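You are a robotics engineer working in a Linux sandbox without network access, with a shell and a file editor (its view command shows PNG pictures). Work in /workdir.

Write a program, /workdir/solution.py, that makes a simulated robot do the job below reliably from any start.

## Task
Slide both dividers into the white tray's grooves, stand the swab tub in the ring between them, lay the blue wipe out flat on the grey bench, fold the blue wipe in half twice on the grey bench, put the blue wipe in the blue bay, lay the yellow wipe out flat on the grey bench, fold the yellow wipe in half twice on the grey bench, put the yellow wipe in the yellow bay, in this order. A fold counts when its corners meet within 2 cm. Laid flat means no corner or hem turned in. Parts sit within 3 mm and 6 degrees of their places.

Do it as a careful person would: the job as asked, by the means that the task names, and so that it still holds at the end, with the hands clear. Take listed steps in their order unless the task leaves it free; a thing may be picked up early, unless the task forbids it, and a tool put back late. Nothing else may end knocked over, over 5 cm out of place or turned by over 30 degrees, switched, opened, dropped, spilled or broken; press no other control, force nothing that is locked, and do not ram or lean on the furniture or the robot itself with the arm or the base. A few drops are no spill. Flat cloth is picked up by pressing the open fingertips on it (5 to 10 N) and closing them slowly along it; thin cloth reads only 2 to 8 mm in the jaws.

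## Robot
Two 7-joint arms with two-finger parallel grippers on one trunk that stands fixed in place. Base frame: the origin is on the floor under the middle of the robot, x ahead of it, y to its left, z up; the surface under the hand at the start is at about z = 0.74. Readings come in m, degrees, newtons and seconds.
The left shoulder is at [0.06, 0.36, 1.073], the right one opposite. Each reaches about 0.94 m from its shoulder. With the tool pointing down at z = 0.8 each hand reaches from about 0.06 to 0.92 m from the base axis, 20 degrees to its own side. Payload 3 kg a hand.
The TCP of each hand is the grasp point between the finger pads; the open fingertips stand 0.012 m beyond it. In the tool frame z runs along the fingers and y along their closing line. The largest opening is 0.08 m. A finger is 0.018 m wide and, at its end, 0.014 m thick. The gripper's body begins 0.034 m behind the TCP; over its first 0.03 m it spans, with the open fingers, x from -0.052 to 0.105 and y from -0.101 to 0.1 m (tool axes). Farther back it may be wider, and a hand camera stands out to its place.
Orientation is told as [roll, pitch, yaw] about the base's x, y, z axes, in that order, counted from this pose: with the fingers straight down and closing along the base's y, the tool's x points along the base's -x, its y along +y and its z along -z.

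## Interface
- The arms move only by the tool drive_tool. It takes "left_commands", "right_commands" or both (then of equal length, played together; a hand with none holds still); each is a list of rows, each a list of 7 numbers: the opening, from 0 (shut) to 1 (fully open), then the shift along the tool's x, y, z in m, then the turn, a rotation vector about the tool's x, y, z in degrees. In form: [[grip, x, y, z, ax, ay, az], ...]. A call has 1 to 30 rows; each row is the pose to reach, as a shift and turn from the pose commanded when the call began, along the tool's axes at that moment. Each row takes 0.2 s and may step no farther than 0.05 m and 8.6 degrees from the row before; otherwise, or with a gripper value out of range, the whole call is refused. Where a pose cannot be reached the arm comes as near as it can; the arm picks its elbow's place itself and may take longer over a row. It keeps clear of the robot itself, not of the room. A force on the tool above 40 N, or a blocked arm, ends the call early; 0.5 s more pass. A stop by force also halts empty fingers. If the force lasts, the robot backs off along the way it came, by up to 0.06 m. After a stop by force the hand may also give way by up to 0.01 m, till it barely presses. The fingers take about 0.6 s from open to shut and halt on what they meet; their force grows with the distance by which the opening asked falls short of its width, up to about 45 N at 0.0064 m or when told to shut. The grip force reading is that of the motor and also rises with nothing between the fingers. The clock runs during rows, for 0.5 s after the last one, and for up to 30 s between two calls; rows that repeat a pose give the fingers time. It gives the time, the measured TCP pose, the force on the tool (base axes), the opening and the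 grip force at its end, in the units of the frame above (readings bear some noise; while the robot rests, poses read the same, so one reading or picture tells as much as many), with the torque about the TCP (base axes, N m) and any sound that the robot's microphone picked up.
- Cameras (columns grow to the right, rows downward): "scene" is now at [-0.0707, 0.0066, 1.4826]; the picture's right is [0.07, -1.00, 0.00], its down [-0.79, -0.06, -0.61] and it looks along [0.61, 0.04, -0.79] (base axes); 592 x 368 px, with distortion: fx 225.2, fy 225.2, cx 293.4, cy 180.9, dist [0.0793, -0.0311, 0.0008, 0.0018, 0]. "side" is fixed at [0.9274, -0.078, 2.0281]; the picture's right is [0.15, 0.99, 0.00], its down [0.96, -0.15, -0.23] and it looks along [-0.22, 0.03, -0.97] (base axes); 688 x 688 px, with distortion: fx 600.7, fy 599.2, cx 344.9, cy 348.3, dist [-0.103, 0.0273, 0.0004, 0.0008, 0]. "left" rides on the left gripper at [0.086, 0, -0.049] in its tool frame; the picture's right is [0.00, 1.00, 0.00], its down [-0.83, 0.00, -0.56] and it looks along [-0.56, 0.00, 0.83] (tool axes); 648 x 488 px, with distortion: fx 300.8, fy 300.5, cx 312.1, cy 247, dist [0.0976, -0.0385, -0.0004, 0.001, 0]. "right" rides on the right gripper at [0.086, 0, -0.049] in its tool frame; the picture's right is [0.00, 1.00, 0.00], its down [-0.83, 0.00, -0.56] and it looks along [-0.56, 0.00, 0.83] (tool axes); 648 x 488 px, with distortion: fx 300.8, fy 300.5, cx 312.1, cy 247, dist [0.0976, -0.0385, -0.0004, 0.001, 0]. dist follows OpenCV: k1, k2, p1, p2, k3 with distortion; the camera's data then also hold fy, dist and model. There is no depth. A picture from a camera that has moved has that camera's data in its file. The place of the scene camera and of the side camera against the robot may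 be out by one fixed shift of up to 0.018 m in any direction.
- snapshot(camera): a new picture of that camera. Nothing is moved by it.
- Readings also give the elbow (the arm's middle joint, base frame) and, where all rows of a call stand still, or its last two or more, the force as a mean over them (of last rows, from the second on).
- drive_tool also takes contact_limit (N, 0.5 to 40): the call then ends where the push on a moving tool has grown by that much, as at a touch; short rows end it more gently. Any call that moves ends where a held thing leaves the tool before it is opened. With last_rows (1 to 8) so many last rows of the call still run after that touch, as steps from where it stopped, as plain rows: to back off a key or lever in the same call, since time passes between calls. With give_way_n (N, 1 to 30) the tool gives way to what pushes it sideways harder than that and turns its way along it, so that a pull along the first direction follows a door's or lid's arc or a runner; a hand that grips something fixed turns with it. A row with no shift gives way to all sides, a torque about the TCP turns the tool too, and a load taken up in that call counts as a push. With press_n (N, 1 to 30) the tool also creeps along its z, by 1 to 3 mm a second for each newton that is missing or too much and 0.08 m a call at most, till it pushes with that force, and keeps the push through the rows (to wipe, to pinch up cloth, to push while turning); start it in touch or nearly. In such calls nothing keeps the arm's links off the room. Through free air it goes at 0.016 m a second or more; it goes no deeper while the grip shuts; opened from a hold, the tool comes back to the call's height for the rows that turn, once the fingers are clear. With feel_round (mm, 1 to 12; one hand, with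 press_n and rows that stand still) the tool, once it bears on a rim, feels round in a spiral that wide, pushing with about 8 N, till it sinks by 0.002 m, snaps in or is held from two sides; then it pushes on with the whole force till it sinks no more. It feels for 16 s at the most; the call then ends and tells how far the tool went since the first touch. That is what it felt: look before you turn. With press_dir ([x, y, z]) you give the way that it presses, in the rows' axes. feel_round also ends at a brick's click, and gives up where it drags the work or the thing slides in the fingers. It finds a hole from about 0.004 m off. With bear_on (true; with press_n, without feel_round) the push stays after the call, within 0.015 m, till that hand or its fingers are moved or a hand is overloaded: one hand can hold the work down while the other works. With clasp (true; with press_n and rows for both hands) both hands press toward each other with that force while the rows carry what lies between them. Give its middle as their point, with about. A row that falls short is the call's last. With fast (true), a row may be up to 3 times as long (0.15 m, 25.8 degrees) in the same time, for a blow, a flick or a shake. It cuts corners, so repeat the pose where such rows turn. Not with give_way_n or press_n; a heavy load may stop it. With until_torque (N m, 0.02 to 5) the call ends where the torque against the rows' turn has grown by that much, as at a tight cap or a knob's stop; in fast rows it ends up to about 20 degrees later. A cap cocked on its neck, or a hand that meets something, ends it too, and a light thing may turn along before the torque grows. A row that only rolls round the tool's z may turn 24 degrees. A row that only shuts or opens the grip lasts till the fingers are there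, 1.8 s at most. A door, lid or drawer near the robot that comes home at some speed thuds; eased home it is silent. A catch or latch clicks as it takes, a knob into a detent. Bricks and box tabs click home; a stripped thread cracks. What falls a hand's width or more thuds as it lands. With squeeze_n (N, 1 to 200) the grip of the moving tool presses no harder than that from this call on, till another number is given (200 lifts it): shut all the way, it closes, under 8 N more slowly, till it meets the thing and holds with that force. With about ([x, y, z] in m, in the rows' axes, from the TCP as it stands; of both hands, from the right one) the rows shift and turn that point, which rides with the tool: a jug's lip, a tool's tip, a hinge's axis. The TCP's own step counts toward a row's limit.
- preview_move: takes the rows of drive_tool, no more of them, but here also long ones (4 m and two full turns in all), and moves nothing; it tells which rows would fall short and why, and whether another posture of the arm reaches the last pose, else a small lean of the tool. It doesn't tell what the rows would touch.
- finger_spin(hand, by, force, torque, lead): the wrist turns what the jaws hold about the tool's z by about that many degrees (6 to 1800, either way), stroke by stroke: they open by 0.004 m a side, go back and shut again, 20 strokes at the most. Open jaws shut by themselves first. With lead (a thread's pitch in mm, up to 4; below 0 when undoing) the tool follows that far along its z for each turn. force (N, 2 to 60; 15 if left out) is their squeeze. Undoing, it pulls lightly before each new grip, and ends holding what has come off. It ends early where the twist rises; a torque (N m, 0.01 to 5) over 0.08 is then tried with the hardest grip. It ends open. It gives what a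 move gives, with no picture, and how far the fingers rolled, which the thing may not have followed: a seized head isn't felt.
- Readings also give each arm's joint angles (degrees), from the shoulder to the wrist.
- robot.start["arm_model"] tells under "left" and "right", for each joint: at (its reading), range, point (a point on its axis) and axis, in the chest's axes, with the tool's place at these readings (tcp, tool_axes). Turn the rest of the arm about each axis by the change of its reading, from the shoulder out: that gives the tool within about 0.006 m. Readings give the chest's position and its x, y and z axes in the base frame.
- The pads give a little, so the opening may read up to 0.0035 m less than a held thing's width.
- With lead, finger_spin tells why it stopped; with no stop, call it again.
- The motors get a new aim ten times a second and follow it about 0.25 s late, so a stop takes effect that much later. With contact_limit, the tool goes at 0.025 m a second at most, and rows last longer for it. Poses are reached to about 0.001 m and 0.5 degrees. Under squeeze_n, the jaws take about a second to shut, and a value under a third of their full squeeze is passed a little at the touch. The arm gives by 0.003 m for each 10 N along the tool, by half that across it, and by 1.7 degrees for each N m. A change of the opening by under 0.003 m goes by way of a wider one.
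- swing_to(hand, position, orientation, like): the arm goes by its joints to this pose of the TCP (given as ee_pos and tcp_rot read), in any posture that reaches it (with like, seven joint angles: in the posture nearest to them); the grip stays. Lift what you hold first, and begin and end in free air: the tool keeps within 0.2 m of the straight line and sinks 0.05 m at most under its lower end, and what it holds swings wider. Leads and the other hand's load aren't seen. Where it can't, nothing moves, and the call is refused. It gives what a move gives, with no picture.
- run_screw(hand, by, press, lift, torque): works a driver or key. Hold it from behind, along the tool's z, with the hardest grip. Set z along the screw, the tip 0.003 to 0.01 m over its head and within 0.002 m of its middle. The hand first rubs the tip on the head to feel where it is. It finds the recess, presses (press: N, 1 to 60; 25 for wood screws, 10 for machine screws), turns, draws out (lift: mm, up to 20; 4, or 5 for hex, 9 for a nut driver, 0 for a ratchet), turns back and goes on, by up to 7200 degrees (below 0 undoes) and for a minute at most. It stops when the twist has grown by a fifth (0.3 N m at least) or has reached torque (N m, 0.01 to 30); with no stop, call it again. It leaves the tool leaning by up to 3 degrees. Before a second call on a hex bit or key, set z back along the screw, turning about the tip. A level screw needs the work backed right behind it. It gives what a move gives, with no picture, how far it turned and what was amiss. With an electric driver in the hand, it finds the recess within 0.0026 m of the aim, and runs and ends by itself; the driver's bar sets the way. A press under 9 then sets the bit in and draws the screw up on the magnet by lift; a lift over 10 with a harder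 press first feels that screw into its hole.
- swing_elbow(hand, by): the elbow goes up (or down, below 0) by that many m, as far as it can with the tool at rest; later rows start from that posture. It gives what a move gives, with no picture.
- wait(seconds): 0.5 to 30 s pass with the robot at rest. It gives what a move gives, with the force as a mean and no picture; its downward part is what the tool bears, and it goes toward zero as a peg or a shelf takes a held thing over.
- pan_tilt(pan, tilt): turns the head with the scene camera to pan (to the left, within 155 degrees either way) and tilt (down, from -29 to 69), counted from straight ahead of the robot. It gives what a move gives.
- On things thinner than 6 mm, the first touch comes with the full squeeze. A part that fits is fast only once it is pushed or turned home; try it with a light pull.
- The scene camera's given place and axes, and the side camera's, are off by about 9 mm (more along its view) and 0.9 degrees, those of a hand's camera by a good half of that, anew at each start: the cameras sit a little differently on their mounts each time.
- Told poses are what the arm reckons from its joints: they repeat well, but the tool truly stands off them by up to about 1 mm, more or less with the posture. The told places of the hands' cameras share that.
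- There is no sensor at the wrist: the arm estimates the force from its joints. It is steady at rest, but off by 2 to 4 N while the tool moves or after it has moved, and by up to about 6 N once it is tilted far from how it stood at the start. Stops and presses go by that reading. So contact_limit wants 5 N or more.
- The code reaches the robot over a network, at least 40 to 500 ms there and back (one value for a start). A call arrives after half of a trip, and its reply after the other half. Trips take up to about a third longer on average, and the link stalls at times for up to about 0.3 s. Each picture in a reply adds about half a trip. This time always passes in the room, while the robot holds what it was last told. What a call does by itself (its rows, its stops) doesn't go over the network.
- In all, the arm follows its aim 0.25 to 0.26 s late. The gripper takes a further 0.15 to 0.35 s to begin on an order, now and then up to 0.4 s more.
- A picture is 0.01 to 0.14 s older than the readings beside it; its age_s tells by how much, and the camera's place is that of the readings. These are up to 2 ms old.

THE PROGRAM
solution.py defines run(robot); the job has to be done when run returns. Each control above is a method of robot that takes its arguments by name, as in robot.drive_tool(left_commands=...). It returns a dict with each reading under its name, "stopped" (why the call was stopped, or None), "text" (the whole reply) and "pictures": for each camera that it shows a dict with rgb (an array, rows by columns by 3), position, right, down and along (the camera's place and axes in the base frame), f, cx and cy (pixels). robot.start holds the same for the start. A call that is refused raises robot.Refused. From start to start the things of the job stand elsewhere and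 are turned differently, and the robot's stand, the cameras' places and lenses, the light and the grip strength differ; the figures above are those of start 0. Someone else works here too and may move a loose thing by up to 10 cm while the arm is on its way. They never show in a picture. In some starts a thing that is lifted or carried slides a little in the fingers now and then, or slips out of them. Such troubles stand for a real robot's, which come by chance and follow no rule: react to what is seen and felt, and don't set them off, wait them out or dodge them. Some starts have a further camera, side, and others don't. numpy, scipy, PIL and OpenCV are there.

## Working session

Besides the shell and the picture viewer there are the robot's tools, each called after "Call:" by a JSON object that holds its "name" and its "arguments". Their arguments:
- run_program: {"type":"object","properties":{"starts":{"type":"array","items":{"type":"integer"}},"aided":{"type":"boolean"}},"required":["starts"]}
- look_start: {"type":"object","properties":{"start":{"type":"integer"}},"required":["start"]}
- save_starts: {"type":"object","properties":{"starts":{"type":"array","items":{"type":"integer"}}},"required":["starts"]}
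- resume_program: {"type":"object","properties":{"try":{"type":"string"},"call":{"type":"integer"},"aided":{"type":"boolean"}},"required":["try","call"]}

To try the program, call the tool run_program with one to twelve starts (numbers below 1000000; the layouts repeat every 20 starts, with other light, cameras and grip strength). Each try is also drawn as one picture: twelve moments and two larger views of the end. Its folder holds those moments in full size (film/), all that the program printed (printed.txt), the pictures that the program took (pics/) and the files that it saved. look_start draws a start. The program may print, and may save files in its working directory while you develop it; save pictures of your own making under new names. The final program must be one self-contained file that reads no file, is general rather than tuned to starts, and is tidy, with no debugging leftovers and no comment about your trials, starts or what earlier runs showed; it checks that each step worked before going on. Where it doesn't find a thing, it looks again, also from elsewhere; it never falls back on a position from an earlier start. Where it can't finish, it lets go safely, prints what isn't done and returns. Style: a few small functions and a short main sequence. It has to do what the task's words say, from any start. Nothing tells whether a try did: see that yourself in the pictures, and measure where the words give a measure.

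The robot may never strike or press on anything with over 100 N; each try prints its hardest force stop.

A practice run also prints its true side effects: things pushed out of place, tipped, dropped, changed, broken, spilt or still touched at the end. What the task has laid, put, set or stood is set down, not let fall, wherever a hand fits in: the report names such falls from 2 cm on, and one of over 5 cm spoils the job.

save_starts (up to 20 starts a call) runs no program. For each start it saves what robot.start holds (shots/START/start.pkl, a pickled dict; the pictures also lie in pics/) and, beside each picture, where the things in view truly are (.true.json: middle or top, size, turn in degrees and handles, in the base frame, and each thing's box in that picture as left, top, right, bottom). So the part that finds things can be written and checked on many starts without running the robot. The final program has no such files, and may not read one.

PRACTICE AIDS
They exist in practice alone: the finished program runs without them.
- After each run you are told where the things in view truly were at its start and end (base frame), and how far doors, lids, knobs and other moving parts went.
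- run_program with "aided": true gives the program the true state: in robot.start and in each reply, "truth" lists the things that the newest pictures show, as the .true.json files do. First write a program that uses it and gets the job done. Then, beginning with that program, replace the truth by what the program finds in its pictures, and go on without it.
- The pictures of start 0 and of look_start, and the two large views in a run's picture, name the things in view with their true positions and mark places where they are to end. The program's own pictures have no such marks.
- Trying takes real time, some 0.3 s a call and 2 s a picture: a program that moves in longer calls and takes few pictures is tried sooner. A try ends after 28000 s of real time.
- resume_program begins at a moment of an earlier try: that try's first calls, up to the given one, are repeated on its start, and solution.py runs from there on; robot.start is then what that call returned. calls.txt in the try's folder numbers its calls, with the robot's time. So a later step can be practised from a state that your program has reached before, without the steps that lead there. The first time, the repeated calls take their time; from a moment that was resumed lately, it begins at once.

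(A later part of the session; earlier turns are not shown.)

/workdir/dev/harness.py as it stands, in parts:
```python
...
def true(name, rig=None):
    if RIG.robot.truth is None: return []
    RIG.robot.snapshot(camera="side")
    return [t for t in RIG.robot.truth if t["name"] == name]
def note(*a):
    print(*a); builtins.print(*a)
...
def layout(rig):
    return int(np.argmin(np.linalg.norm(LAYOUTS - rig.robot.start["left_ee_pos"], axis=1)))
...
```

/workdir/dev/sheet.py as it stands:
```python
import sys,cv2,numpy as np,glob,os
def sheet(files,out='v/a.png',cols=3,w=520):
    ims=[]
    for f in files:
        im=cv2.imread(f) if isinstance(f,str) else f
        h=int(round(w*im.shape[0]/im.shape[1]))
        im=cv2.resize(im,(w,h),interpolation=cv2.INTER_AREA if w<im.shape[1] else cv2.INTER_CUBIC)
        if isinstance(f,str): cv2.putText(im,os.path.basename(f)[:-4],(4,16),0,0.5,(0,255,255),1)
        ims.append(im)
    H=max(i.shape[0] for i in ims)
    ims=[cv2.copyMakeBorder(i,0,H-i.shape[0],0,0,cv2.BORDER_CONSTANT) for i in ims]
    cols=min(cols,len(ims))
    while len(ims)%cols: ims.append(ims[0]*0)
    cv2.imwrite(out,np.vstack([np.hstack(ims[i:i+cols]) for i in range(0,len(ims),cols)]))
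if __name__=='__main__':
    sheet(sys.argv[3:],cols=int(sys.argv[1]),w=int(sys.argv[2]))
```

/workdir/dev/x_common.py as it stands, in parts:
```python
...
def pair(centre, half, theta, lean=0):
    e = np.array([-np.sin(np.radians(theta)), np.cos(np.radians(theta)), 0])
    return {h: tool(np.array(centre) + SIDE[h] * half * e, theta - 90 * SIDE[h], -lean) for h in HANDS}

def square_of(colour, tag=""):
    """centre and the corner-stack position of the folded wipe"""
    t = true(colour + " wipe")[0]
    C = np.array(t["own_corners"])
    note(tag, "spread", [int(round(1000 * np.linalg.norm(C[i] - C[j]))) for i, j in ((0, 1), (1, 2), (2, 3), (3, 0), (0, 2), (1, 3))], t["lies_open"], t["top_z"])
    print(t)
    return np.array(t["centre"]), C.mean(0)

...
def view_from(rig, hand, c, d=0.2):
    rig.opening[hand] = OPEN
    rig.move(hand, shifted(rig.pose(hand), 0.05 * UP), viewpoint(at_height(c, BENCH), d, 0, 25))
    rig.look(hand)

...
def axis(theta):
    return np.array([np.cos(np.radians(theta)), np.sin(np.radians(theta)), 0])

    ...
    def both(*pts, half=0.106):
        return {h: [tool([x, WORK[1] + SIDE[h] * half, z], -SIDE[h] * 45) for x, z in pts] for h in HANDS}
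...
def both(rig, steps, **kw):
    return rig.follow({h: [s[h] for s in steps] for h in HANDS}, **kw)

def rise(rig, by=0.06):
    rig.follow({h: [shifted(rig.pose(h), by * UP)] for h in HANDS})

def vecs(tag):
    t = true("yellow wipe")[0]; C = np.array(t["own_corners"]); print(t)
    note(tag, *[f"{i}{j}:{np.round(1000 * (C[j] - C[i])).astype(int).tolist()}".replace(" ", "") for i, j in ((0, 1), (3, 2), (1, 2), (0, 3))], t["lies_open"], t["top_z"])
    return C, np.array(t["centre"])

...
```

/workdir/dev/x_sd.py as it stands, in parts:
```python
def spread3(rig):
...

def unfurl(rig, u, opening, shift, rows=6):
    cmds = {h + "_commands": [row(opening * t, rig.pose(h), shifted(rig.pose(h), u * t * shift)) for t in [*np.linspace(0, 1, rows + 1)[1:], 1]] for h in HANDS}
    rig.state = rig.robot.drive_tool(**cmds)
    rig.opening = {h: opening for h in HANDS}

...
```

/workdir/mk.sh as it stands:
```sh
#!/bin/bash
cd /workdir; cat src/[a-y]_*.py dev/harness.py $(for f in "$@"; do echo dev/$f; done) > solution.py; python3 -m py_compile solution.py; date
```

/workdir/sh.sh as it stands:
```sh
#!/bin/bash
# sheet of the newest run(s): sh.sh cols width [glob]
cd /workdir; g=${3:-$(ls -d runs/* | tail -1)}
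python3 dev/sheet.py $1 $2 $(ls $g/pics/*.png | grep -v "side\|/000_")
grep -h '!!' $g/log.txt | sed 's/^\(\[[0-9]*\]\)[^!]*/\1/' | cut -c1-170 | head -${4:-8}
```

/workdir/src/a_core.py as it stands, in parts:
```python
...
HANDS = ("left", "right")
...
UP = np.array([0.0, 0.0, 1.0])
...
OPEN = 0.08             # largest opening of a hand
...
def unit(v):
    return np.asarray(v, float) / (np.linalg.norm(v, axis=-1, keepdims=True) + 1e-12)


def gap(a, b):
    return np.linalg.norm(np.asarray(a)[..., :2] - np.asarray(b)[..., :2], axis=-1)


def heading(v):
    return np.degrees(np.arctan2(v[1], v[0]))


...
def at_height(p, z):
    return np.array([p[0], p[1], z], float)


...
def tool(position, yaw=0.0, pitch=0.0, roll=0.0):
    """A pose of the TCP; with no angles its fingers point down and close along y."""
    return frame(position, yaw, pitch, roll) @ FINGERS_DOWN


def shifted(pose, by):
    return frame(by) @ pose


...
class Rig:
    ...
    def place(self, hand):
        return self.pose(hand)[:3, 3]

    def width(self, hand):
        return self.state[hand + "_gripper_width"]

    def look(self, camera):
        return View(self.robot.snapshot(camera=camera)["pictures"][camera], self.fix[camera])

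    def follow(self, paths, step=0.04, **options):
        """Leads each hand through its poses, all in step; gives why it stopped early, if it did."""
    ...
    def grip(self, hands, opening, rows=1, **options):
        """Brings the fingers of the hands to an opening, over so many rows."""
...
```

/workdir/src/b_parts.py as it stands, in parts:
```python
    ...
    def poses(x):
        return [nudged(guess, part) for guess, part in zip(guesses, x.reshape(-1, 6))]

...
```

Call:
{"name": "run_program", "arguments": {"starts": [0,2,3,4], "aided": true}}

```text
start 0: the program ran to its end; ended at 86 s after 46 calls; force stops 1, the hardest at 40 N; side effects: none; picture: runs/014_start0/film.png
truly, at the start (base frame, m): red divider middle [0.792, -0.352, 0.774], turned -83.0 degrees; red divider middle [0.836, -0.346, 0.774], turned -83.0 degrees; swab tub middle [0.794, -0.056, 0.785], turned -125.0 degrees; blue wipe middle [0.674, 0.419, 0.758], its own corners [[0.61, 0.477, 0.741], [0.615, 0.39, 0.741], [0.664, 0.314, 0.741], [0.759, 0.481, 0.745]], 32% lying open; grey bench top [0.62, 0.052, 0.74], turned -90.0 degrees; blue bay top [0.64, -0.187, 0.744], turned 180.0 degrees; yellow wipe middle [0.702, 0.123, 0.755], its own corners [[0.743, 0.062, 0.741], [0.78, 0.173, 0.764], [0.65, 0.233, 0.741], [0.632, 0.016, 0.745]], 43% lying open; yellow bay top [0.64, -0.409, 0.744], turned 180.0 degrees; white tray middle [0.64, -0.298, 0.762], turned 180.0 degrees; black slotted rest middle [0.814, -0.349, 0.75], turned -83.0 degrees
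truly, at the end (base frame, m): red divider middle [0.792, -0.352, 0.774], turned -83.0 degrees; red divider middle [0.836, -0.346, 0.774], turned -83.0 degrees; swab tub middle [0.794, -0.056, 0.785], turned -125.0 degrees; blue wipe middle [0.674, 0.419, 0.758], its own corners [[0.61, 0.477, 0.741], [0.615, 0.39, 0.741], [0.664, 0.314, 0.741], [0.759, 0.481, 0.745]], 32% lying open; grey bench top [0.62, 0.052, 0.74], turned -90.0 degrees; blue bay top [0.64, -0.187, 0.744], turned 180.0 degrees; yellow wipe middle [0.575, 0.014, 0.751], its own corners [[0.644, -0.023, 0.741], [0.565, -0.022, 0.751], [0.568, -0.078, 0.741], [0.698, 0.035, 0.741]], 31% lying open; yellow bay top [0.64, -0.409, 0.744], turned 180.0 degrees; white tray middle [0.64, -0.298, 0.762], turned 180.0 degrees
pinch  F [6.4, 4.5] [7.5, 3.7] z [0.7538, 0.7546] w [0.0029, 0.002]
flat 01:[-5,243,-9] 32:[-9,242,-11] 12:[-240,-5,1] 03:[-236,-4,3] 0.97 0.753
pinch  F [3.5, 3.4] [4.3, 4.4] z [0.7541, 0.7538] w [0.0022, 0.0022]
hang 01:[235,65,9] 32:[236,57,-18] 12:[-10,5,-173] 03:[-11,13,-146] 0.09 0.954
laid 01:[232,78,-3] 32:[242,50,4] 12:[36,-163,2] 03:[26,-135,-5] 0.77 0.762
over 01:[239,34,0] 32:[240,50,2] 12:[13,-56,0] 03:[12,-72,-2] 0.48 0.777
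unfurl F [5.1, 9.2] [5.5, 7.1]
fold1 01:[243,0,0] 32:[242,17,1] 12:[4,-57,-1] 03:[5,-74,-2] 0.51 0.764
pinch  F [5.9, 9.2] [-0.5, 1.2] z [0.7532, 0.7556] w [0.0139, 0.011]
hang 01:[16,18,145] 32:[3,2,185] 12:[9,-57,26] 03:[22,-41,-14] 0.13 0.947
laid 01:[-82,35,7] 32:[-167,-65,10] 12:[-10,-65,6] 03:[75,35,3] 0.31 0.778
skew -8.1
over 01:[-75,25,13] 32:[-146,-81,26] 12:[-7,-61,13] 03:[64,45,0] 0.28 0.787
unfurl F [-0.2, 11.2] [-0.5, 5.8]
fold2 01:[-79,1,10] 32:[-130,-113,0] 12:[3,-56,-10] 03:[54,58,0] 0.31 0.777
 spread [80, 57, 172, 79, 94, 145] 0.31 0.777
real 172 elbows [0.3549, -0.3779]

start 2: the program ran to its end; ended at 101 s after 46 calls; force stops 1, the hardest at 40 N; side effects: none; picture: runs/014_start2/film.png
truly, at the start (base frame, m): red divider middle [0.787, -0.265, 0.774], turned -75.0 degrees; red divider middle [0.83, -0.254, 0.774], turned -75.0 degrees; swab tub middle [0.857, -0.039, 0.785], turned -138.0 degrees; blue wipe middle [0.616, 0.391, 0.757], its own corners [[0.575, 0.424, 0.741], [0.547, 0.365, 0.759], [0.615, 0.264, 0.741], [0.724, 0.431, 0.746]], 37% lying open; grey bench top [0.62, 0.052, 0.74], turned -90.0 degrees; blue bay top [0.64, -0.187, 0.744], turned 180.0 degrees; yellow wipe middle [0.771, 0.077, 0.754], its own corners [[0.806, 0.043, 0.742], [0.837, 0.151, 0.751], [0.709, 0.172, 0.741], [0.714, -0.045, 0.744]], 46% lying open; yellow bay top [0.64, -0.409, 0.744], turned 180.0 degrees; white tray middle [0.64, -0.298, 0.762], turned 180.0 degrees; black slotted rest middle [0.809, -0.259, 0.75], turned -75.0 degrees
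truly, at the end (base frame, m): red divider middle [0.787, -0.265, 0.774], turned -75.0 degrees; red divider middle [0.83, -0.254, 0.774], turned -75.0 degrees; swab tub middle [0.857, -0.039, 0.785], turned -138.0 degrees; blue wipe middle [0.616, 0.391, 0.757], its own corners [[0.575, 0.424, 0.741], [0.547, 0.365, 0.759], [0.615, 0.264, 0.741], [0.724, 0.431, 0.746]], 37% lying open; grey bench top [0.62, 0.052, 0.74], turned -90.0 degrees; blue bay top [0.64, -0.187, 0.744], turned 180.0 degrees; yellow wipe middle [0.445, -0.025, 0.752], its own corners [[0.466, -0.057, 0.741], [0.465, -0.035, 0.745], [0.453, -0.085, 0.742], [0.507, -0.056, 0.745]], 26% lying open; yellow bay top [0.64, -0.409, 0.744], turned 180.0 degrees; white tray middle [0.64, -0.298, 0.762], turned 180.0 degrees; black slotted rest middle [0.809, -0.259, 0.75], turned -75.0 degrees
pinch  F [4.5, 3.6] [4.6, 3.4] z [0.7544, 0.754] w [0.0027, 0.0019]
flat 01:[-12,242,-5] 32:[-12,236,-9] 12:[-240,-5,5] 03:[-240,1,9] 0.98 0.755
pinch  F [7.1, 7.0] [6.3, 6.7] z [0.754, 0.7539] w [0.0023, 0.0023]
hang 01:[233,72,-3] 32:[220,82,0] 12:[-7,25,-169] 03:[6,15,-172] 0.09 0.954
laid 01:[233,63,-1] 32:[235,65,-2] 12:[37,-114,-1] 03:[35,-116,0] 0.71 0.76
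over 01:[231,79,-1] 32:[235,63,-1] 12:[10,-33,-1] 03:[6,-17,-1] 0.46 0.777
unfurl F [5.4, 6.4] [1.1, 0.3]
fold1 01:[225,87,-5] 32:[237,52,0] 12:[7,-37,-1] 03:[-5,-2,-6] 0.5 0.76
pinch  F [7.3, 9.0] [-0.4, 0.7] z [0.7536, 0.7563] w [0.0504, 0.0496]
hang 01:[32,17,148] 32:[35,2,132] 12:[26,-14,-27] 03:[23,1,-11] 0.12 0.947
laid 01:[-69,12,6] 32:[-73,-26,-3] 12:[35,-29,-4] 03:[39,9,5] 0.31 0.782
skew -3.7
over 01:[-15,17,2] 32:[-63,-25,-2] 12:[-10,-37,-3] 03:[38,5,1] 0.25 0.787
unfurl F [0.4, 9.1] [0.6, -1.8]
fold2 01:[-1,22,4] 32:[-54,-29,-3] 12:[-12,-50,-3] 03:[41,1,4] 0.26 0.786
 spread [22, 52, 61, 41, 31, 47] 0.26 0.786
real 193 elbows [0.352, -0.389]

start 3: the program ran to its end; ended at 79 s after 46 calls; force stops 1, the hardest at 40 N; side effects: pressed on side fence with the arm or base; picture: runs/014_start3/film.png
truly, at the start (base frame, m): red divider middle [0.795, -0.312, 0.774], turned -95.0 degrees; red divider middle [0.838, -0.316, 0.774], turned -95.0 degrees; swab tub middle [0.788, -0.166, 0.785], turned 70.0 degrees; blue wipe middle [0.693, 0.393, 0.76], its own corners [[0.632, 0.452, 0.741], [0.615, 0.366, 0.741], [0.679, 0.309, 0.741], [0.775, 0.453, 0.745]], 32% lying open; grey bench top [0.62, 0.052, 0.74], turned -90.0 degrees; blue bay top [0.64, -0.187, 0.744], turned 180.0 degrees; yellow wipe middle [0.723, 0.1, 0.756], its own corners [[0.755, 0.064, 0.741], [0.803, 0.145, 0.779], [0.685, 0.211, 0.741], [0.63, 0.01, 0.743]], 42% lying open; yellow bay top [0.64, -0.409, 0.744], turned 180.0 degrees; white tray middle [0.64, -0.298, 0.762], turned 180.0 degrees; black slotted rest middle [0.817, -0.314, 0.75], turned -95.0 degrees
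truly, at the end (base frame, m): red divider middle [0.795, -0.312, 0.774], turned -95.0 degrees; red divider middle [0.838, -0.316, 0.774], turned -95.0 degrees; swab tub middle [0.788, -0.166, 0.785], turned 70.0 degrees; blue wipe middle [0.693, 0.393, 0.76], its own corners [[0.632, 0.452, 0.741], [0.615, 0.366, 0.741], [0.679, 0.309, 0.741], [0.775, 0.453, 0.745]], 32% lying open; grey bench top [0.62, 0.052, 0.74], turned -90.0 degrees; blue bay top [0.64, -0.187, 0.744], turned 180.0 degrees; yellow wipe middle [0.474, 0.007, 0.744], its own corners [[0.353, 0.02, 0.743], [0.598, 0.005, 0.742], [0.585, -0.094, 0.742], [0.369, 0.002, 0.741]], 56% lying open; yellow bay top [0.64, -0.409, 0.744], turned 180.0 degrees; white tray middle [0.64, -0.298, 0.762], turned 180.0 degrees
pinch  F [4.9, 4.8] [6.1, 5.2] z [0.7542, 0.7543] w [0.0032, 0.0022]
flat 01:[-6,245,0] 32:[0,243,-2] 12:[-240,1,1] 03:[-246,3,3] 0.98 0.75
pinch  F [5.5, 9.1] [4.5, 7.1] z [0.7541, 0.754] w [0.0022, 0.0022]
hang 01:[236,61,0] 32:[233,73,-2] 12:[5,6,-174] 03:[8,-6,-172] 0.11 0.954
laid 01:[237,62,0] 32:[237,-13,-1] 12:[46,-160,-2] 03:[46,-85,-1] 0.74 0.762
over 01:[244,-16,-1] 32:[217,-94,1] 12:[-7,-101,0] 03:[20,-23,-2] 0.55 0.777
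unfurl F [5.9, 8.0] [6.2, 7.6]
fold1 01:[244,-16,0] 32:[215,-98,1] 12:[-12,-101,-1] 03:[17,-19,-2] 0.56 0.757
pinch  F [7.1, 6.0] [0.5, 0.0] z [0.7533, 0.7546] w [0.0358, 0.0346]
hang 01:[244,-14,-1] 32:[216,-94,1] 12:[-13,-99,0] 03:[15,-19,-2] 0.56 0.757
laid 01:[244,-13,-1] 32:[216,-94,1] 12:[-13,-99,0] 03:[15,-18,-2] 0.56 0.756
skew 87.7
over 01:[244,-14,-1] 32:[216,-95,1] 12:[-13,-99,0] 03:[15,-18,-2] 0.56 0.756
unfurl F [2.1, -1.4] [1.4, -3.0]
fold2 01:[245,-15,-1] 32:[216,-96,1] 12:[-13,-99,0] 03:[16,-18,-2] 0.56 0.756
 spread [245, 100, 236, 24, 258, 229] 0.56 0.756
real 139 elbows [0.358, -0.4659]

start 4: the program ran to its end; ended at 100 s after 46 calls; force stops 1, the hardest at 40 N; side effects: none; picture: runs/014_start4/film.png
truly, at the start (base frame, m): red divider middle [0.839, -0.273, 0.774], turned -86.0 degrees; red divider middle [0.883, -0.27, 0.774], turned -86.0 degrees; swab tub middle [0.773, -0.015, 0.785], turned -66.0 degrees; blue wipe middle [0.641, 0.398, 0.76], its own corners [[0.567, 0.417, 0.742], [0.586, 0.33, 0.741], [0.659, 0.294, 0.741], [0.713, 0.483, 0.745]], 36% lying open; grey bench top [0.62, 0.052, 0.74], turned -90.0 degrees; blue bay top [0.64, -0.187, 0.744], turned 180.0 degrees; yellow wipe middle [0.701, 0.117, 0.753], its own corners [[0.721, 0.088, 0.747], [0.755, 0.193, 0.742], [0.653, 0.213, 0.741], [0.648, -0.001, 0.743]], 42% lying open; yellow bay top [0.64, -0.409, 0.744], turned 180.0 degrees; white tray middle [0.64, -0.298, 0.762], turned 180.0 degrees; black slotted rest middle [0.861, -0.272, 0.75], turned -86.0 degrees
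truly, at the end (base frame, m): red divider middle [0.839, -0.273, 0.774], turned -86.0 degrees; red divider middle [0.883, -0.27, 0.774], turned -86.0 degrees; swab tub middle [0.773, -0.015, 0.785], turned -66.0 degrees; blue wipe middle [0.641, 0.398, 0.76], its own corners [[0.567, 0.417, 0.742], [0.586, 0.33, 0.741], [0.659, 0.294, 0.741], [0.713, 0.483, 0.745]], 36% lying open; grey bench top [0.62, 0.052, 0.74], turned -90.0 degrees; blue bay top [0.64, -0.187, 0.744], turned 180.0 degrees; yellow wipe middle [0.479, -0.011, 0.749], its own corners [[0.533, -0.048, 0.743], [0.486, -0.032, 0.744], [0.48, -0.077, 0.75], [0.544, -0.063, 0.75]], 24% lying open; yellow bay top [0.64, -0.409, 0.744], turned 180.0 degrees; white tray middle [0.64, -0.298, 0.762], turned 180.0 degrees
pinch  F [4.2, 2.4] [3.7, 3.0] z [0.7536, 0.7544] w [0.0025, 0.0029]
flat 01:[-2,242,-2] 32:[4,244,-5] 12:[-237,7,6] 03:[-243,5,9] 0.98 0.752
pinch  F [5.0, 5.4] [3.3, 5.1] z [0.7536, 0.7538] w [0.0023, 0.0025]
hang 01:[234,64,0] 32:[239,54,-1] 12:[6,7,-171] 03:[1,17,-170] 0.11 0.954
laid 01:[237,61,0] 32:[240,62,4] 12:[46,-159,2] 03:[43,-160,-2] 0.8 0.762
over 01:[235,61,0] 32:[237,56,4] 12:[13,-41,1] 03:[11,-36,-3] 0.46 0.776
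unfurl F [3.6, 6.8] [1.4, -1.4]
fold1 01:[236,58,-1] 32:[235,53,1] 12:[10,-42,-1] 03:[11,-37,-3] 0.51 0.757
pinch  F [-0.6, 0.4] [-0.3, 0.7] z [0.7532, 0.7558] w [0.0, 0.0046]
hang 01:[14,30,152] 32:[0,4,158] 12:[9,-43,6] 03:[23,-17,0] 0.11 0.948
laid 01:[-136,8,6] 32:[-146,-20,-7] 12:[2,-45,-6] 03:[12,-17,7] 0.35 0.776
skew -9.9
over 01:[-47,11,1] 32:[-61,-21,2] 12:[-1,-46,9] 03:[13,-14,8] 0.23 0.787
unfurl F [-0.2, 10.1] [0.3, -2.9]
fold2 01:[-47,16,1] 32:[-64,-14,0] 12:[-6,-45,6] 03:[11,-15,7] 0.24 0.777
 spread [50, 46, 66, 20, 61, 66] 0.24 0.777
real 203 elbows [0.353, -0.3831]
```

```bash
cd /workdir; ./sh.sh 5 330 "runs/014*"
```

```text
[30]!! stopped in row 4 (left hand): the force on the tool passed its limit at 40 N (the readings are from after the stop); the commanded pose is now the mea
[30]!! stopped in row 1 (left hand): the force on the tool passed its limit at 40 N (the readings are from after the stop); the commanded pose is now the mea
[30]!! stopped in row 2 (left hand): the force on the tool passed its limit at 40 N (the readings are from after the stop); the commanded pose is now the mea
[35]!! the right forearm leant on something, up to 44 N  !! stopped in row 1 (right hand): the arm was blocked; the commanded pose is now the measured one
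[37]!! the right forearm leant on something, up to 72 N  !! stopped in row 5 (right hand): the arm was blocked (hand on the other arm); the commanded pose is now the meas
[39]!! the right forearm leant on something, up to 67 N  !! stopped in row 3 (right hand): the arm was blocked (hand on the other arm); the commanded pose is now the meas
[40]!! the right forearm leant on something, up to 41 N  !! stopped in row 2 (right hand): the arm was blocked (forearm on something outside); the commanded pose is now t
[42]!! the right forearm leant on something, up to 28 N
```

View /workdir/v/a.png

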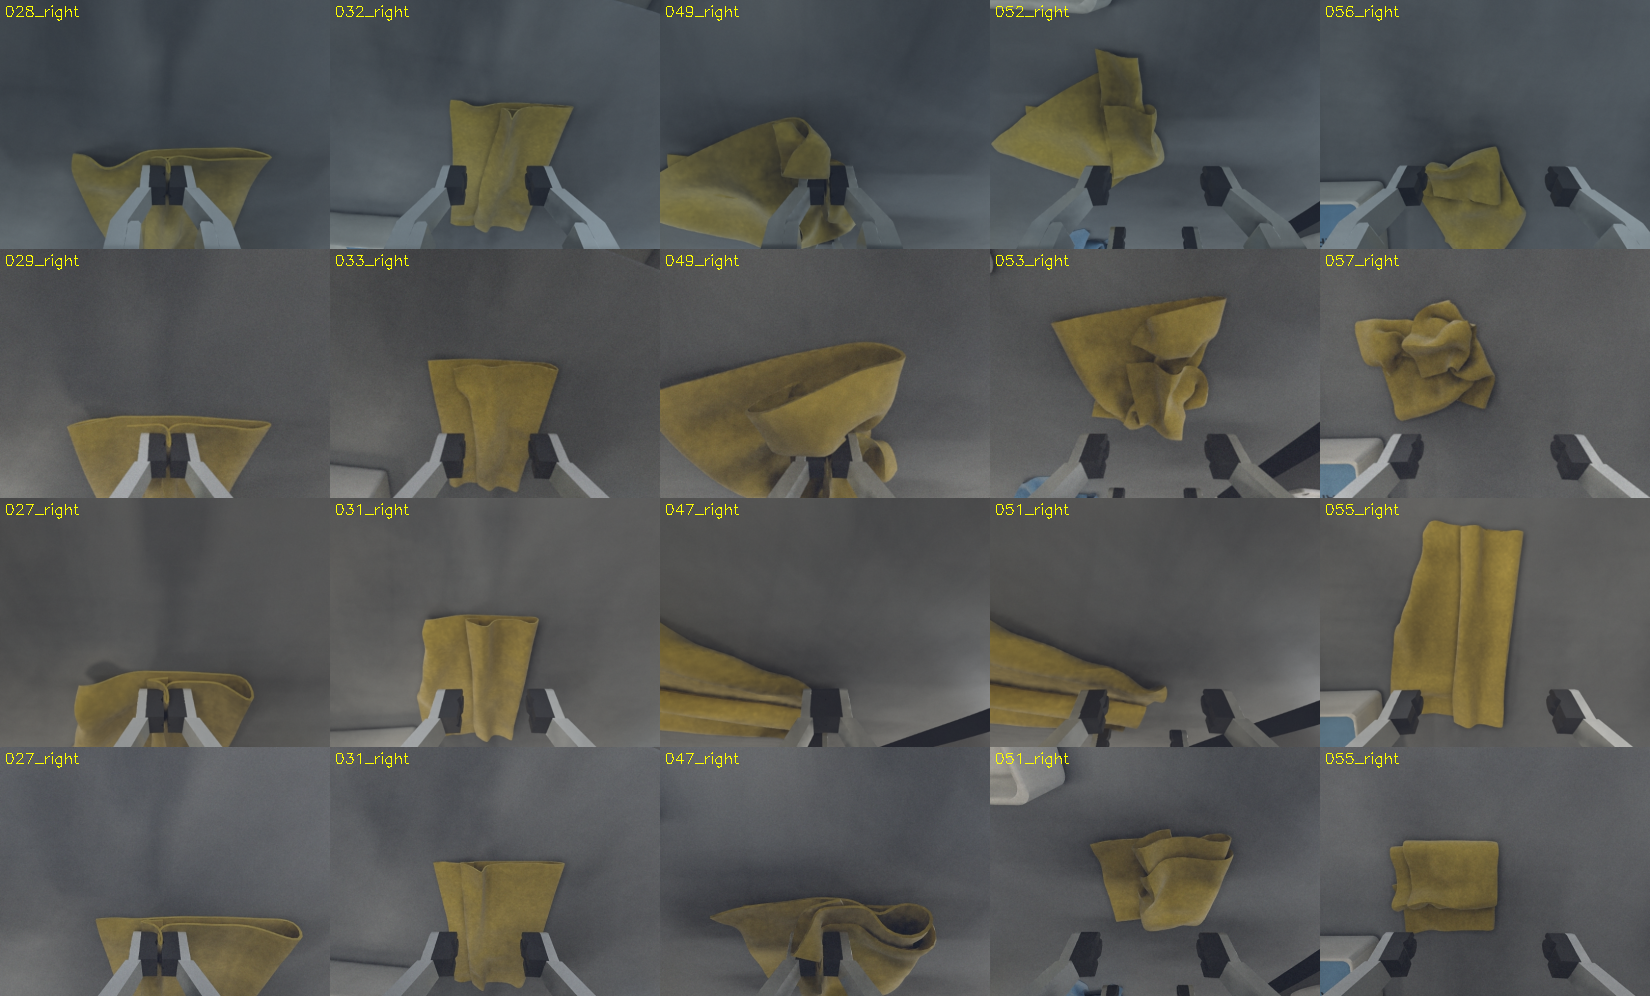

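```bash
cd /workdir && python3 - <<'EOF'
s=open('dev/x_sd.py').read()
open('dev/x_common.py','a').write(s[:s.index('def unfurl')])
EOF
cat > dev/x_mid.py <<'EOF'

def mism(rig, pairs):
    t = true("yellow wipe")[0]; C = np.array(t["own_corners"])
    l, r = rig.place("left"), rig.place("right")
    e = unit(at_height(l - r, 0)); d = np.cross(e, UP)
    out = []
    for i, j in pairs:
        if l[2] > 0.85:
            out.append((C[j, 2] - C[i, 2], (C[i] - C[j]) @ e))
        else:
            out.append(((C[i] + C[j] - l - r) @ d, (C[i] - C[j]) @ e))
    return str(np.round(1000 * np.array(out)).astype(int).tolist()).replace(" ", "")

def quiet_pinch(rig, poses, opening, z):
    for h in poses: rig.opening[h] = opening
    rig.follow({h: [shifted(p, UP * (0.79 - p[2, 3])), shifted(p, UP * (0.77 - p[2, 3]))] for h, p in poses.items()})
    rig.follow({h: [shifted(p, UP * (z - p[2, 3]))] for h, p in poses.items()}, step=0.005)

def trials(rig, where, pairs, variants, lean, z, theta2, end):
    for n, (op, off) in enumerate(variants):
        c, half, th = where()
        quiet_pinch(rig, pair(c + off * axis(th), half, th, lean), op, z)
        s = ["op%d off%d" % (1000 * op, 1000 * off), "pre", mism(rig, pairs)]
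        rig.grip(HANDS, 0, 5)
        s += ["shut", mism(rig, pairs), "w", [round(1000 * rig.width(h), 1) for h in HANDS], "F", [round(rig.state[h + "_force"][2]) for h in HANDS]]
        P = pair(at_height(c + off * axis(th), z), half, th, lean)
        both(rig, [{h: shifted(p, 0.03 * UP) for h, p in P.items()}], step=0.015)
        s += ["up", mism(rig, pairs)]
        if n == len(variants) - 1:
            rig.look("right")
            break
        both(rig, [{h: shifted(p, 0.001 * UP) for h, p in P.items()}], step=0.008)
        rig.grip(HANDS, min(op + 0.02, OPEN), 4)
        rise(rig, 0.03)
        note(*s)
    L = 0.125 - op / 2
    d = -axis(theta2)
    both(rig, [pair(at_height(c, 0.784 + L), half, th, lean)] + [pair(end - 0.09 * d + (0.784 + L) * UP, half, t, lean) for t in np.linspace(th, theta2, 5)[1:]], step=0.025)
    note(*s, "hang", mism(rig, pairs))
    both(rig, [pair(end + s * d + (0.754 + z) * UP, half, theta2, lean) for s, z in ((-0.08, L - 0.005), (0.0, 0.03), (0.05, 0.006))], step=0.02)
    rig.grip(HANDS, op, 1)
    rise(rig, 0.08)
    rig.look("right")

def experiment(rig):
    k = [0, 2, 3, 4, 7].index(layout(rig))
    spread3(rig)
    vecs("flat")
    def where1():
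        C = np.array(true("yellow wipe")[0]["own_corners"])
        a, b = (C[1] + C[2]) / 2, (C[0] + C[3]) / 2
        return (a + b) / 2, gap(a, b) / 2 - 0.022, heading(a - b) - 90
    op = (0.04, 0.08)[k % 2]
    trials(rig, where1, ((1, 2), (0, 3)), [(op, 0), (op, 0.004), (op, -0.004), (op, 0)], 0, 0.752, -75, np.array([0.43, 0.03, 0]))
    C, m = vecs("fold1")
    both(rig, [pair([0.45, 0.03, 0.83], 0.1, t, 3) for t in (-45, -15, 15)])
    def where2():
        t = true("yellow wipe")[0]; C = np.array(t["own_corners"])
        th = heading(C[1] + C[2] - C[0] - C[3])
        return C.mean(0) + 0.063 * axis(th + 90), 0.046, th
    trials(rig, where2, ((1, 0), (2, 3)), [(0.08, 0), (0.08, 0.004), (0.08, 0)], 9, 0.753, 10, np.array([0.45, 0.03, 0]))
    rig.follow({"left": [tool([0.55, 0.2, 0.85], -70), tool([0.6, 0.3, 0.95], -30)], "right": [tool([0.45, 0.0, 0.85], 70), tool([0.45, 0.02, 0.87], 30)]})
    view_from(rig, "right", [0.45, 0.03])
    vecs("fold2"); square_of("yellow")
EOF
./mk.sh x_common.py x_mid.py
```

```text
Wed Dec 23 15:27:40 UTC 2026
```

Call:
{"name": "run_program", "arguments": {"starts": [0,2,3,4], "aided": true}}

```text
start 0: the program ran to its end; ended at 195 s after 103 calls; force stops 0; side effects: none; picture: runs/015_start0/film.png
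truly, at the start (base frame, m): red divider middle [0.792, -0.352, 0.774], turned -83.0 degrees; red divider middle [0.836, -0.346, 0.774], turned -83.0 degrees; swab tub middle [0.794, -0.056, 0.785], turned -125.0 degrees; blue wipe middle [0.674, 0.419, 0.758], its own corners [[0.61, 0.477, 0.741], [0.615, 0.39, 0.741], [0.664, 0.314, 0.741], [0.759, 0.481, 0.745]], 32% lying open; grey bench top [0.62, 0.052, 0.74], turned -90.0 degrees; blue bay top [0.64, -0.187, 0.744], turned 180.0 degrees; yellow wipe middle [0.702, 0.123, 0.755], its own corners [[0.743, 0.062, 0.741], [0.78, 0.173, 0.764], [0.65, 0.233, 0.741], [0.632, 0.016, 0.745]], 43% lying open; yellow bay top [0.64, -0.409, 0.744], turned 180.0 degrees; white tray middle [0.64, -0.298, 0.762], turned 180.0 degrees; black slotted rest middle [0.814, -0.349, 0.75], turned -83.0 degrees
truly, at the end (base frame, m): red divider middle [0.792, -0.352, 0.774], turned -83.0 degrees; red divider middle [0.836, -0.346, 0.774], turned -83.0 degrees; swab tub middle [0.794, -0.056, 0.785], turned -125.0 degrees; blue wipe middle [0.674, 0.419, 0.758], its own corners [[0.61, 0.477, 0.741], [0.615, 0.39, 0.741], [0.664, 0.314, 0.741], [0.759, 0.481, 0.745]], 32% lying open; grey bench top [0.62, 0.052, 0.74], turned -90.0 degrees; blue bay top [0.64, -0.187, 0.744], turned 180.0 degrees; yellow wipe middle [0.436, 0.019, 0.746], its own corners [[0.498, -0.026, 0.741], [0.51, -0.018, 0.744], [0.516, -0.012, 0.742], [0.498, -0.026, 0.746]], 25% lying open; yellow bay top [0.64, -0.409, 0.744], turned 180.0 degrees; white tray middle [0.64, -0.298, 0.762], turned 180.0 degrees
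pinch  F [6.4, 4.5] [7.5, 3.7] z [0.7538, 0.7546] w [0.0029, 0.002]
flat 01:[-5,243,-9] 32:[-9,242,-11] 12:[-240,-5,1] 03:[-236,-4,3] 0.97 0.753
op40 off0 pre [[0,-2],[-1,-3]] shut [[-1,-4],[0,-3]] w [2.0, 2.0] F [4, 2] up [[-1,-3],[-2,-4]]
op40 off4 pre [[-9,-3],[-9,-4]] shut [[-5,-3],[-1,-3]] w [2.0, 2.2] F [5, 6] up [[-3,-3],[-1,-4]]
op40 off-4 pre [[7,-3],[7,-2]] shut [[0,-2],[3,-4]] w [2.2, 2.2] F [5, 4] up [[-3,-3],[-3,-3]]
op40 off0 pre [[-1,1],[-1,2]] shut [[-1,2],[6,2]] w [2.2, 2.2] F [6, 5] up [[-2,-2],[-3,-3]] hang [[-1,-5],[1,-3]]
fold1 01:[236,60,-7] 32:[238,61,0] 12:[3,5,-3] 03:[1,4,-10] 0.5 0.754
op80 off0 pre [[-4,-1],[2,-1]] shut [[-4,2],[9,3]] w [4.8, 4.0] F [4, 8] up [[-2,3],[10,6]]
op80 off4 pre [[-14,-1],[-2,3]] shut [[-15,-2],[-2,0]] w [7.5, 6.8] F [1, 8] up [[-12,-9],[0,-7]]
op80 off0 pre [[-5,-2],[5,2]] shut [[-5,-2],[6,1]] w [6.4, 7.7] F [4, 9] up [[-6,-3],[7,2]] hang [[-3,-2],[14,15]]
fold2 01:[12,8,3] 32:[18,14,-4] 12:[6,6,-2] 03:[0,0,5] 0.25 0.771
 spread [15, 9, 23, 5, 23, 15] 0.25 0.771
real 366 elbows [0.3651, -0.3599]

start 2: the program ran to its end; ended at 194 s after 103 calls; force stops 2, the hardest at 40 N; side effects: none; picture: runs/015_start2/film.png
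truly, at the start (base frame, m): red divider middle [0.787, -0.265, 0.774], turned -75.0 degrees; red divider middle [0.83, -0.254, 0.774], turned -75.0 degrees; swab tub middle [0.857, -0.039, 0.785], turned -138.0 degrees; blue wipe middle [0.616, 0.391, 0.757], its own corners [[0.575, 0.424, 0.741], [0.547, 0.365, 0.759], [0.615, 0.264, 0.741], [0.724, 0.431, 0.746]], 37% lying open; grey bench top [0.62, 0.052, 0.74], turned -90.0 degrees; blue bay top [0.64, -0.187, 0.744], turned 180.0 degrees; yellow wipe middle [0.771, 0.077, 0.754], its own corners [[0.806, 0.043, 0.742], [0.837, 0.151, 0.751], [0.709, 0.172, 0.741], [0.714, -0.045, 0.744]], 46% lying open; yellow bay top [0.64, -0.409, 0.744], turned 180.0 degrees; white tray middle [0.64, -0.298, 0.762], turned 180.0 degrees; black slotted rest middle [0.809, -0.259, 0.75], turned -75.0 degrees
truly, at the end (base frame, m): red divider middle [0.787, -0.265, 0.774], turned -75.0 degrees; red divider middle [0.83, -0.254, 0.774], turned -75.0 degrees; swab tub middle [0.857, -0.039, 0.785], turned -138.0 degrees; blue wipe middle [0.616, 0.391, 0.757], its own corners [[0.575, 0.424, 0.741], [0.547, 0.365, 0.759], [0.615, 0.264, 0.741], [0.724, 0.431, 0.746]], 37% lying open; grey bench top [0.62, 0.052, 0.74], turned -90.0 degrees; blue bay top [0.64, -0.187, 0.744], turned 180.0 degrees; yellow wipe middle [0.435, -0.002, 0.752], its own corners [[0.49, -0.064, 0.741], [0.487, -0.046, 0.752], [0.499, -0.039, 0.75], [0.473, -0.025, 0.745]], 21% lying open; yellow bay top [0.64, -0.409, 0.744], turned 180.0 degrees; white tray middle [0.64, -0.298, 0.762], turned 180.0 degrees
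pinch  F [4.5, 3.6] [4.6, 3.4] z [0.7544, 0.754] w [0.0027, 0.0019]
flat 01:[-10,242,-5] 32:[-9,236,-11] 12:[-239,-1,3] 03:[-240,5,9] 0.98 0.755
op80 off0 pre [[-3,-8],[0,-14]] shut [[-1,-10],[1,-13]] w [3.2, 2.7] F [6, 3] up [[-4,-7],[4,-13]]
op80 off4 pre [[-9,-9],[-7,-13]] shut [[-11,-11],[-18,-14]] w [3.8, 2.5] F [6, 5] up [[-15,-7],[-19,-17]]
op80 off-4 pre [[7,-8],[9,-12]] shut [[-7,-11],[6,-9]] w [3.4, 3.4] F [4, 5] up [[1,-8],[3,-10]]
op80 off0 pre [[-2,-12],[1,-16]] shut [[-2,-12],[10,-15]] w [4.6, 2.7] F [7, 4] up [[-3,-10],[14,-12]] hang [[3,-13],[7,-30]]
fold1 01:[218,108,1] 32:[209,69,0] 12:[10,6,-2] 03:[19,45,-1] 0.44 0.768
op80 off0 pre [[-22,15],[21,-16]] shut [[-14,25],[14,-20]] w [0.0, 4.4] F [4, 6] up [[-14,34],[14,-9]]
op80 off4 pre [[-29,15],[12,-16]] shut [[-27,19],[11,-15]] w [69.9, 63.0] F [0, 2] up [[-27,19],[11,-16]]
op80 off0 pre [[-21,14],[19,-17]] shut [[-21,20],[11,-21]] w [0.0, 5.7] F [0, 2] up [[-19,25],[8,-18]] hang [[-20,21],[10,-4]]
fold2 01:[-3,18,11] 32:[26,-14,5] 12:[12,7,-2] 03:[-17,39,4] 0.21 0.781
 spread [21, 14, 30, 43, 28, 26] 0.21 0.781
real 364 elbows [0.3782, -0.3459]

start 3: the program ran to its end; ended at 193 s after 103 calls; force stops 0; side effects: none; picture: runs/015_start3/film.png
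truly, at the start (base frame, m): red divider middle [0.795, -0.312, 0.774], turned -95.0 degrees; red divider middle [0.838, -0.316, 0.774], turned -95.0 degrees; swab tub middle [0.788, -0.166, 0.785], turned 70.0 degrees; blue wipe middle [0.693, 0.393, 0.76], its own corners [[0.632, 0.452, 0.741], [0.615, 0.366, 0.741], [0.679, 0.309, 0.741], [0.775, 0.453, 0.745]], 32% lying open; grey bench top [0.62, 0.052, 0.74], turned -90.0 degrees; blue bay top [0.64, -0.187, 0.744], turned 180.0 degrees; yellow wipe middle [0.723, 0.1, 0.756], its own corners [[0.755, 0.064, 0.741], [0.803, 0.145, 0.779], [0.685, 0.211, 0.741], [0.63, 0.01, 0.743]], 42% lying open; yellow bay top [0.64, -0.409, 0.744], turned 180.0 degrees; white tray middle [0.64, -0.298, 0.762], turned 180.0 degrees; black slotted rest middle [0.817, -0.314, 0.75], turned -95.0 degrees
truly, at the end (base frame, m): red divider middle [0.795, -0.312, 0.774], turned -95.0 degrees; red divider middle [0.838, -0.316, 0.774], turned -95.0 degrees; swab tub middle [0.788, -0.166, 0.785], turned 70.0 degrees; blue wipe middle [0.693, 0.393, 0.76], its own corners [[0.632, 0.452, 0.741], [0.615, 0.366, 0.741], [0.679, 0.309, 0.741], [0.775, 0.453, 0.745]], 32% lying open; grey bench top [0.62, 0.052, 0.74], turned -90.0 degrees; blue bay top [0.64, -0.187, 0.744], turned 180.0 degrees; yellow wipe middle [0.439, 0.034, 0.747], its own corners [[0.466, -0.041, 0.741], [0.482, -0.035, 0.748], [0.493, -0.033, 0.745], [0.49, -0.022, 0.742]], 26% lying open; yellow bay top [0.64, -0.409, 0.744], turned 180.0 degrees; white tray middle [0.64, -0.298, 0.762], turned 180.0 degrees
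pinch  F [5.7, 5.7] [6.0, 5.5] z [0.7541, 0.754] w [0.0032, 0.0022]
flat 01:[-7,245,0] 32:[-7,243,-11] 12:[-243,0,2] 03:[-243,2,13] 0.98 0.754
op40 off0 pre [[-1,-7],[1,-9]] shut [[-1,-4],[5,-8]] w [2.2, 2.2] F [6, 5] up [[-4,-4],[2,-6]]
op40 off4 pre [[-9,-3],[-8,-3]] shut [[-4,-2],[0,-4]] w [2.2, 2.2] F [6, 6] up [[-2,-2],[1,-5]]
op40 off-4 pre [[7,-6],[8,-10]] shut [[-1,-4],[6,-7]] w [2.2, 2.2] F [4, 7] up [[-6,-2],[3,-5]]
op40 off0 pre [[-1,-8],[-1,-12]] shut [[-2,-7],[6,-9]] w [10.6, 2.2] F [6, 7] up [[8,-11],[4,-14]] hang [[9,-8],[2,-8]]
fold1 01:[229,85,2] 32:[228,93,2] 12:[7,13,0] 03:[8,5,0] 0.51 0.762
op80 off0 pre [[-13,-6],[9,3]] shut [[-9,-2],[9,4]] w [3.5, 8.0] F [5, 8] up [[-7,3],[2,1]]
op80 off4 pre [[-15,1],[-6,-3]] shut [[-13,1],[-7,-3]] w [3.8, 5.4] F [14, 8] up [[-15,-1],[-6,-7]]
op80 off0 pre [[-2,5],[3,-1]] shut [[0,3],[6,-1]] w [4.5, 6.4] F [5, 9] up [[2,7],[8,3]] hang [[-2,6],[1,-13]]
fold2 01:[16,6,7] 32:[3,-11,3] 12:[11,2,-3] 03:[24,19,1] 0.26 0.772
 spread [18, 12, 12, 31, 28, 16] 0.26 0.772
real 360 elbows [0.3618, -0.3599]

start 4: the program ran to its end; ended at 232 s after 103 calls; force stops 0; side effects: none; picture: runs/015_start4/film.png
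truly, at the start (base frame, m): red divider middle [0.839, -0.273, 0.774], turned -86.0 degrees; red divider middle [0.883, -0.27, 0.774], turned -86.0 degrees; swab tub middle [0.773, -0.015, 0.785], turned -66.0 degrees; blue wipe middle [0.641, 0.398, 0.76], its own corners [[0.567, 0.417, 0.742], [0.586, 0.33, 0.741], [0.659, 0.294, 0.741], [0.713, 0.483, 0.745]], 36% lying open; grey bench top [0.62, 0.052, 0.74], turned -90.0 degrees; blue bay top [0.64, -0.187, 0.744], turned 180.0 degrees; yellow wipe middle [0.701, 0.117, 0.753], its own corners [[0.721, 0.088, 0.747], [0.755, 0.193, 0.742], [0.653, 0.213, 0.741], [0.648, -0.001, 0.743]], 42% lying open; yellow bay top [0.64, -0.409, 0.744], turned 180.0 degrees; white tray middle [0.64, -0.298, 0.762], turned 180.0 degrees; black slotted rest middle [0.861, -0.272, 0.75], turned -86.0 degrees
truly, at the end (base frame, m): red divider middle [0.839, -0.273, 0.774], turned -86.0 degrees; red divider middle [0.883, -0.27, 0.774], turned -86.0 degrees; swab tub middle [0.773, -0.015, 0.785], turned -66.0 degrees; blue wipe middle [0.641, 0.398, 0.76], its own corners [[0.567, 0.417, 0.742], [0.586, 0.33, 0.741], [0.659, 0.294, 0.741], [0.713, 0.483, 0.745]], 36% lying open; grey bench top [0.62, 0.052, 0.74], turned -90.0 degrees; blue bay top [0.64, -0.187, 0.744], turned 180.0 degrees; yellow wipe middle [0.428, 0.013, 0.749], its own corners [[0.486, -0.038, 0.741], [0.489, -0.044, 0.741], [0.498, -0.029, 0.741], [0.49, -0.019, 0.741]], 25% lying open; yellow bay top [0.64, -0.409, 0.744], turned 180.0 degrees; white tray middle [0.64, -0.298, 0.762], turned 180.0 degrees
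pinch  F [4.4, 2.2] [4.1, 3.1] z [0.7537, 0.754] w [0.0025, 0.0019]
flat 01:[5,242,-3] 32:[8,239,-6] 12:[-237,13,3] 03:[-240,16,6] 0.96 0.75
op80 off0 pre [[-2,-6],[1,-10]] shut [[-5,-7],[-1,-9]] w [3.2, 2.9] F [6, 3] up [[-2,-7],[-3,-10]]
op80 off4 pre [[-8,-7],[-9,-11]] shut [[-18,-11],[-18,-12]] w [3.4, 2.9] F [5, 4] up [[-19,-11],[-11,-13]]
op80 off-4 pre [[8,-14],[7,-18]] shut [[21,-18],[3,-20]] w [4.0, 3.0] F [5, 3] up [[23,-22],[-1,-24]]
op80 off0 pre [[0,-12],[1,-17]] shut [[5,-14],[0,-16]] w [2.5, 3.6] F [5, 5] up [[-2,-10],[0,-14]] hang [[1,-11],[1,-13]]
fold1 01:[234,63,-3] 32:[234,73,1] 12:[11,17,0] 03:[11,7,-4] 0.47 0.766
op80 off0 pre [[-15,-11],[14,-1]] shut [[-8,9],[18,17]] w [2.5, 4.0] F [2, 5] up [[-7,14],[14,19]]
op80 off4 pre [[-19,-3],[2,2]] shut [[-17,8],[4,13]] w [2.5, 7.2] F [4, 6] up [[-20,1],[1,5]]
op80 off0 pre [[-13,-3],[9,1]] shut [[-13,6],[9,9]] w [3.2, 3.6] F [3, 6] up [[-19,1],[4,4]] hang [[-12,4],[1,-5]]
fold2 01:[3,-6,0] 32:[8,-10,0] 12:[9,15,0] 03:[4,19,0] 0.25 0.769
 spread [7, 17, 13, 19, 15, 25] 0.25 0.769
real 428 elbows [0.3671, -0.3493]
```

```bash
cd /workdir; ./sh.sh 5 300 "runs/015*"
```

```text
[77]!! stopped in row 1 (left hand): the force on the tool passed its limit at 40 N (the readings are from after the stop); the commanded pose is now the mea
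[86]!! stopped in row 4 (left hand): the force on the tool passed its limit at 40 N (the readings are from after the stop); the commanded pose is now the mea
```

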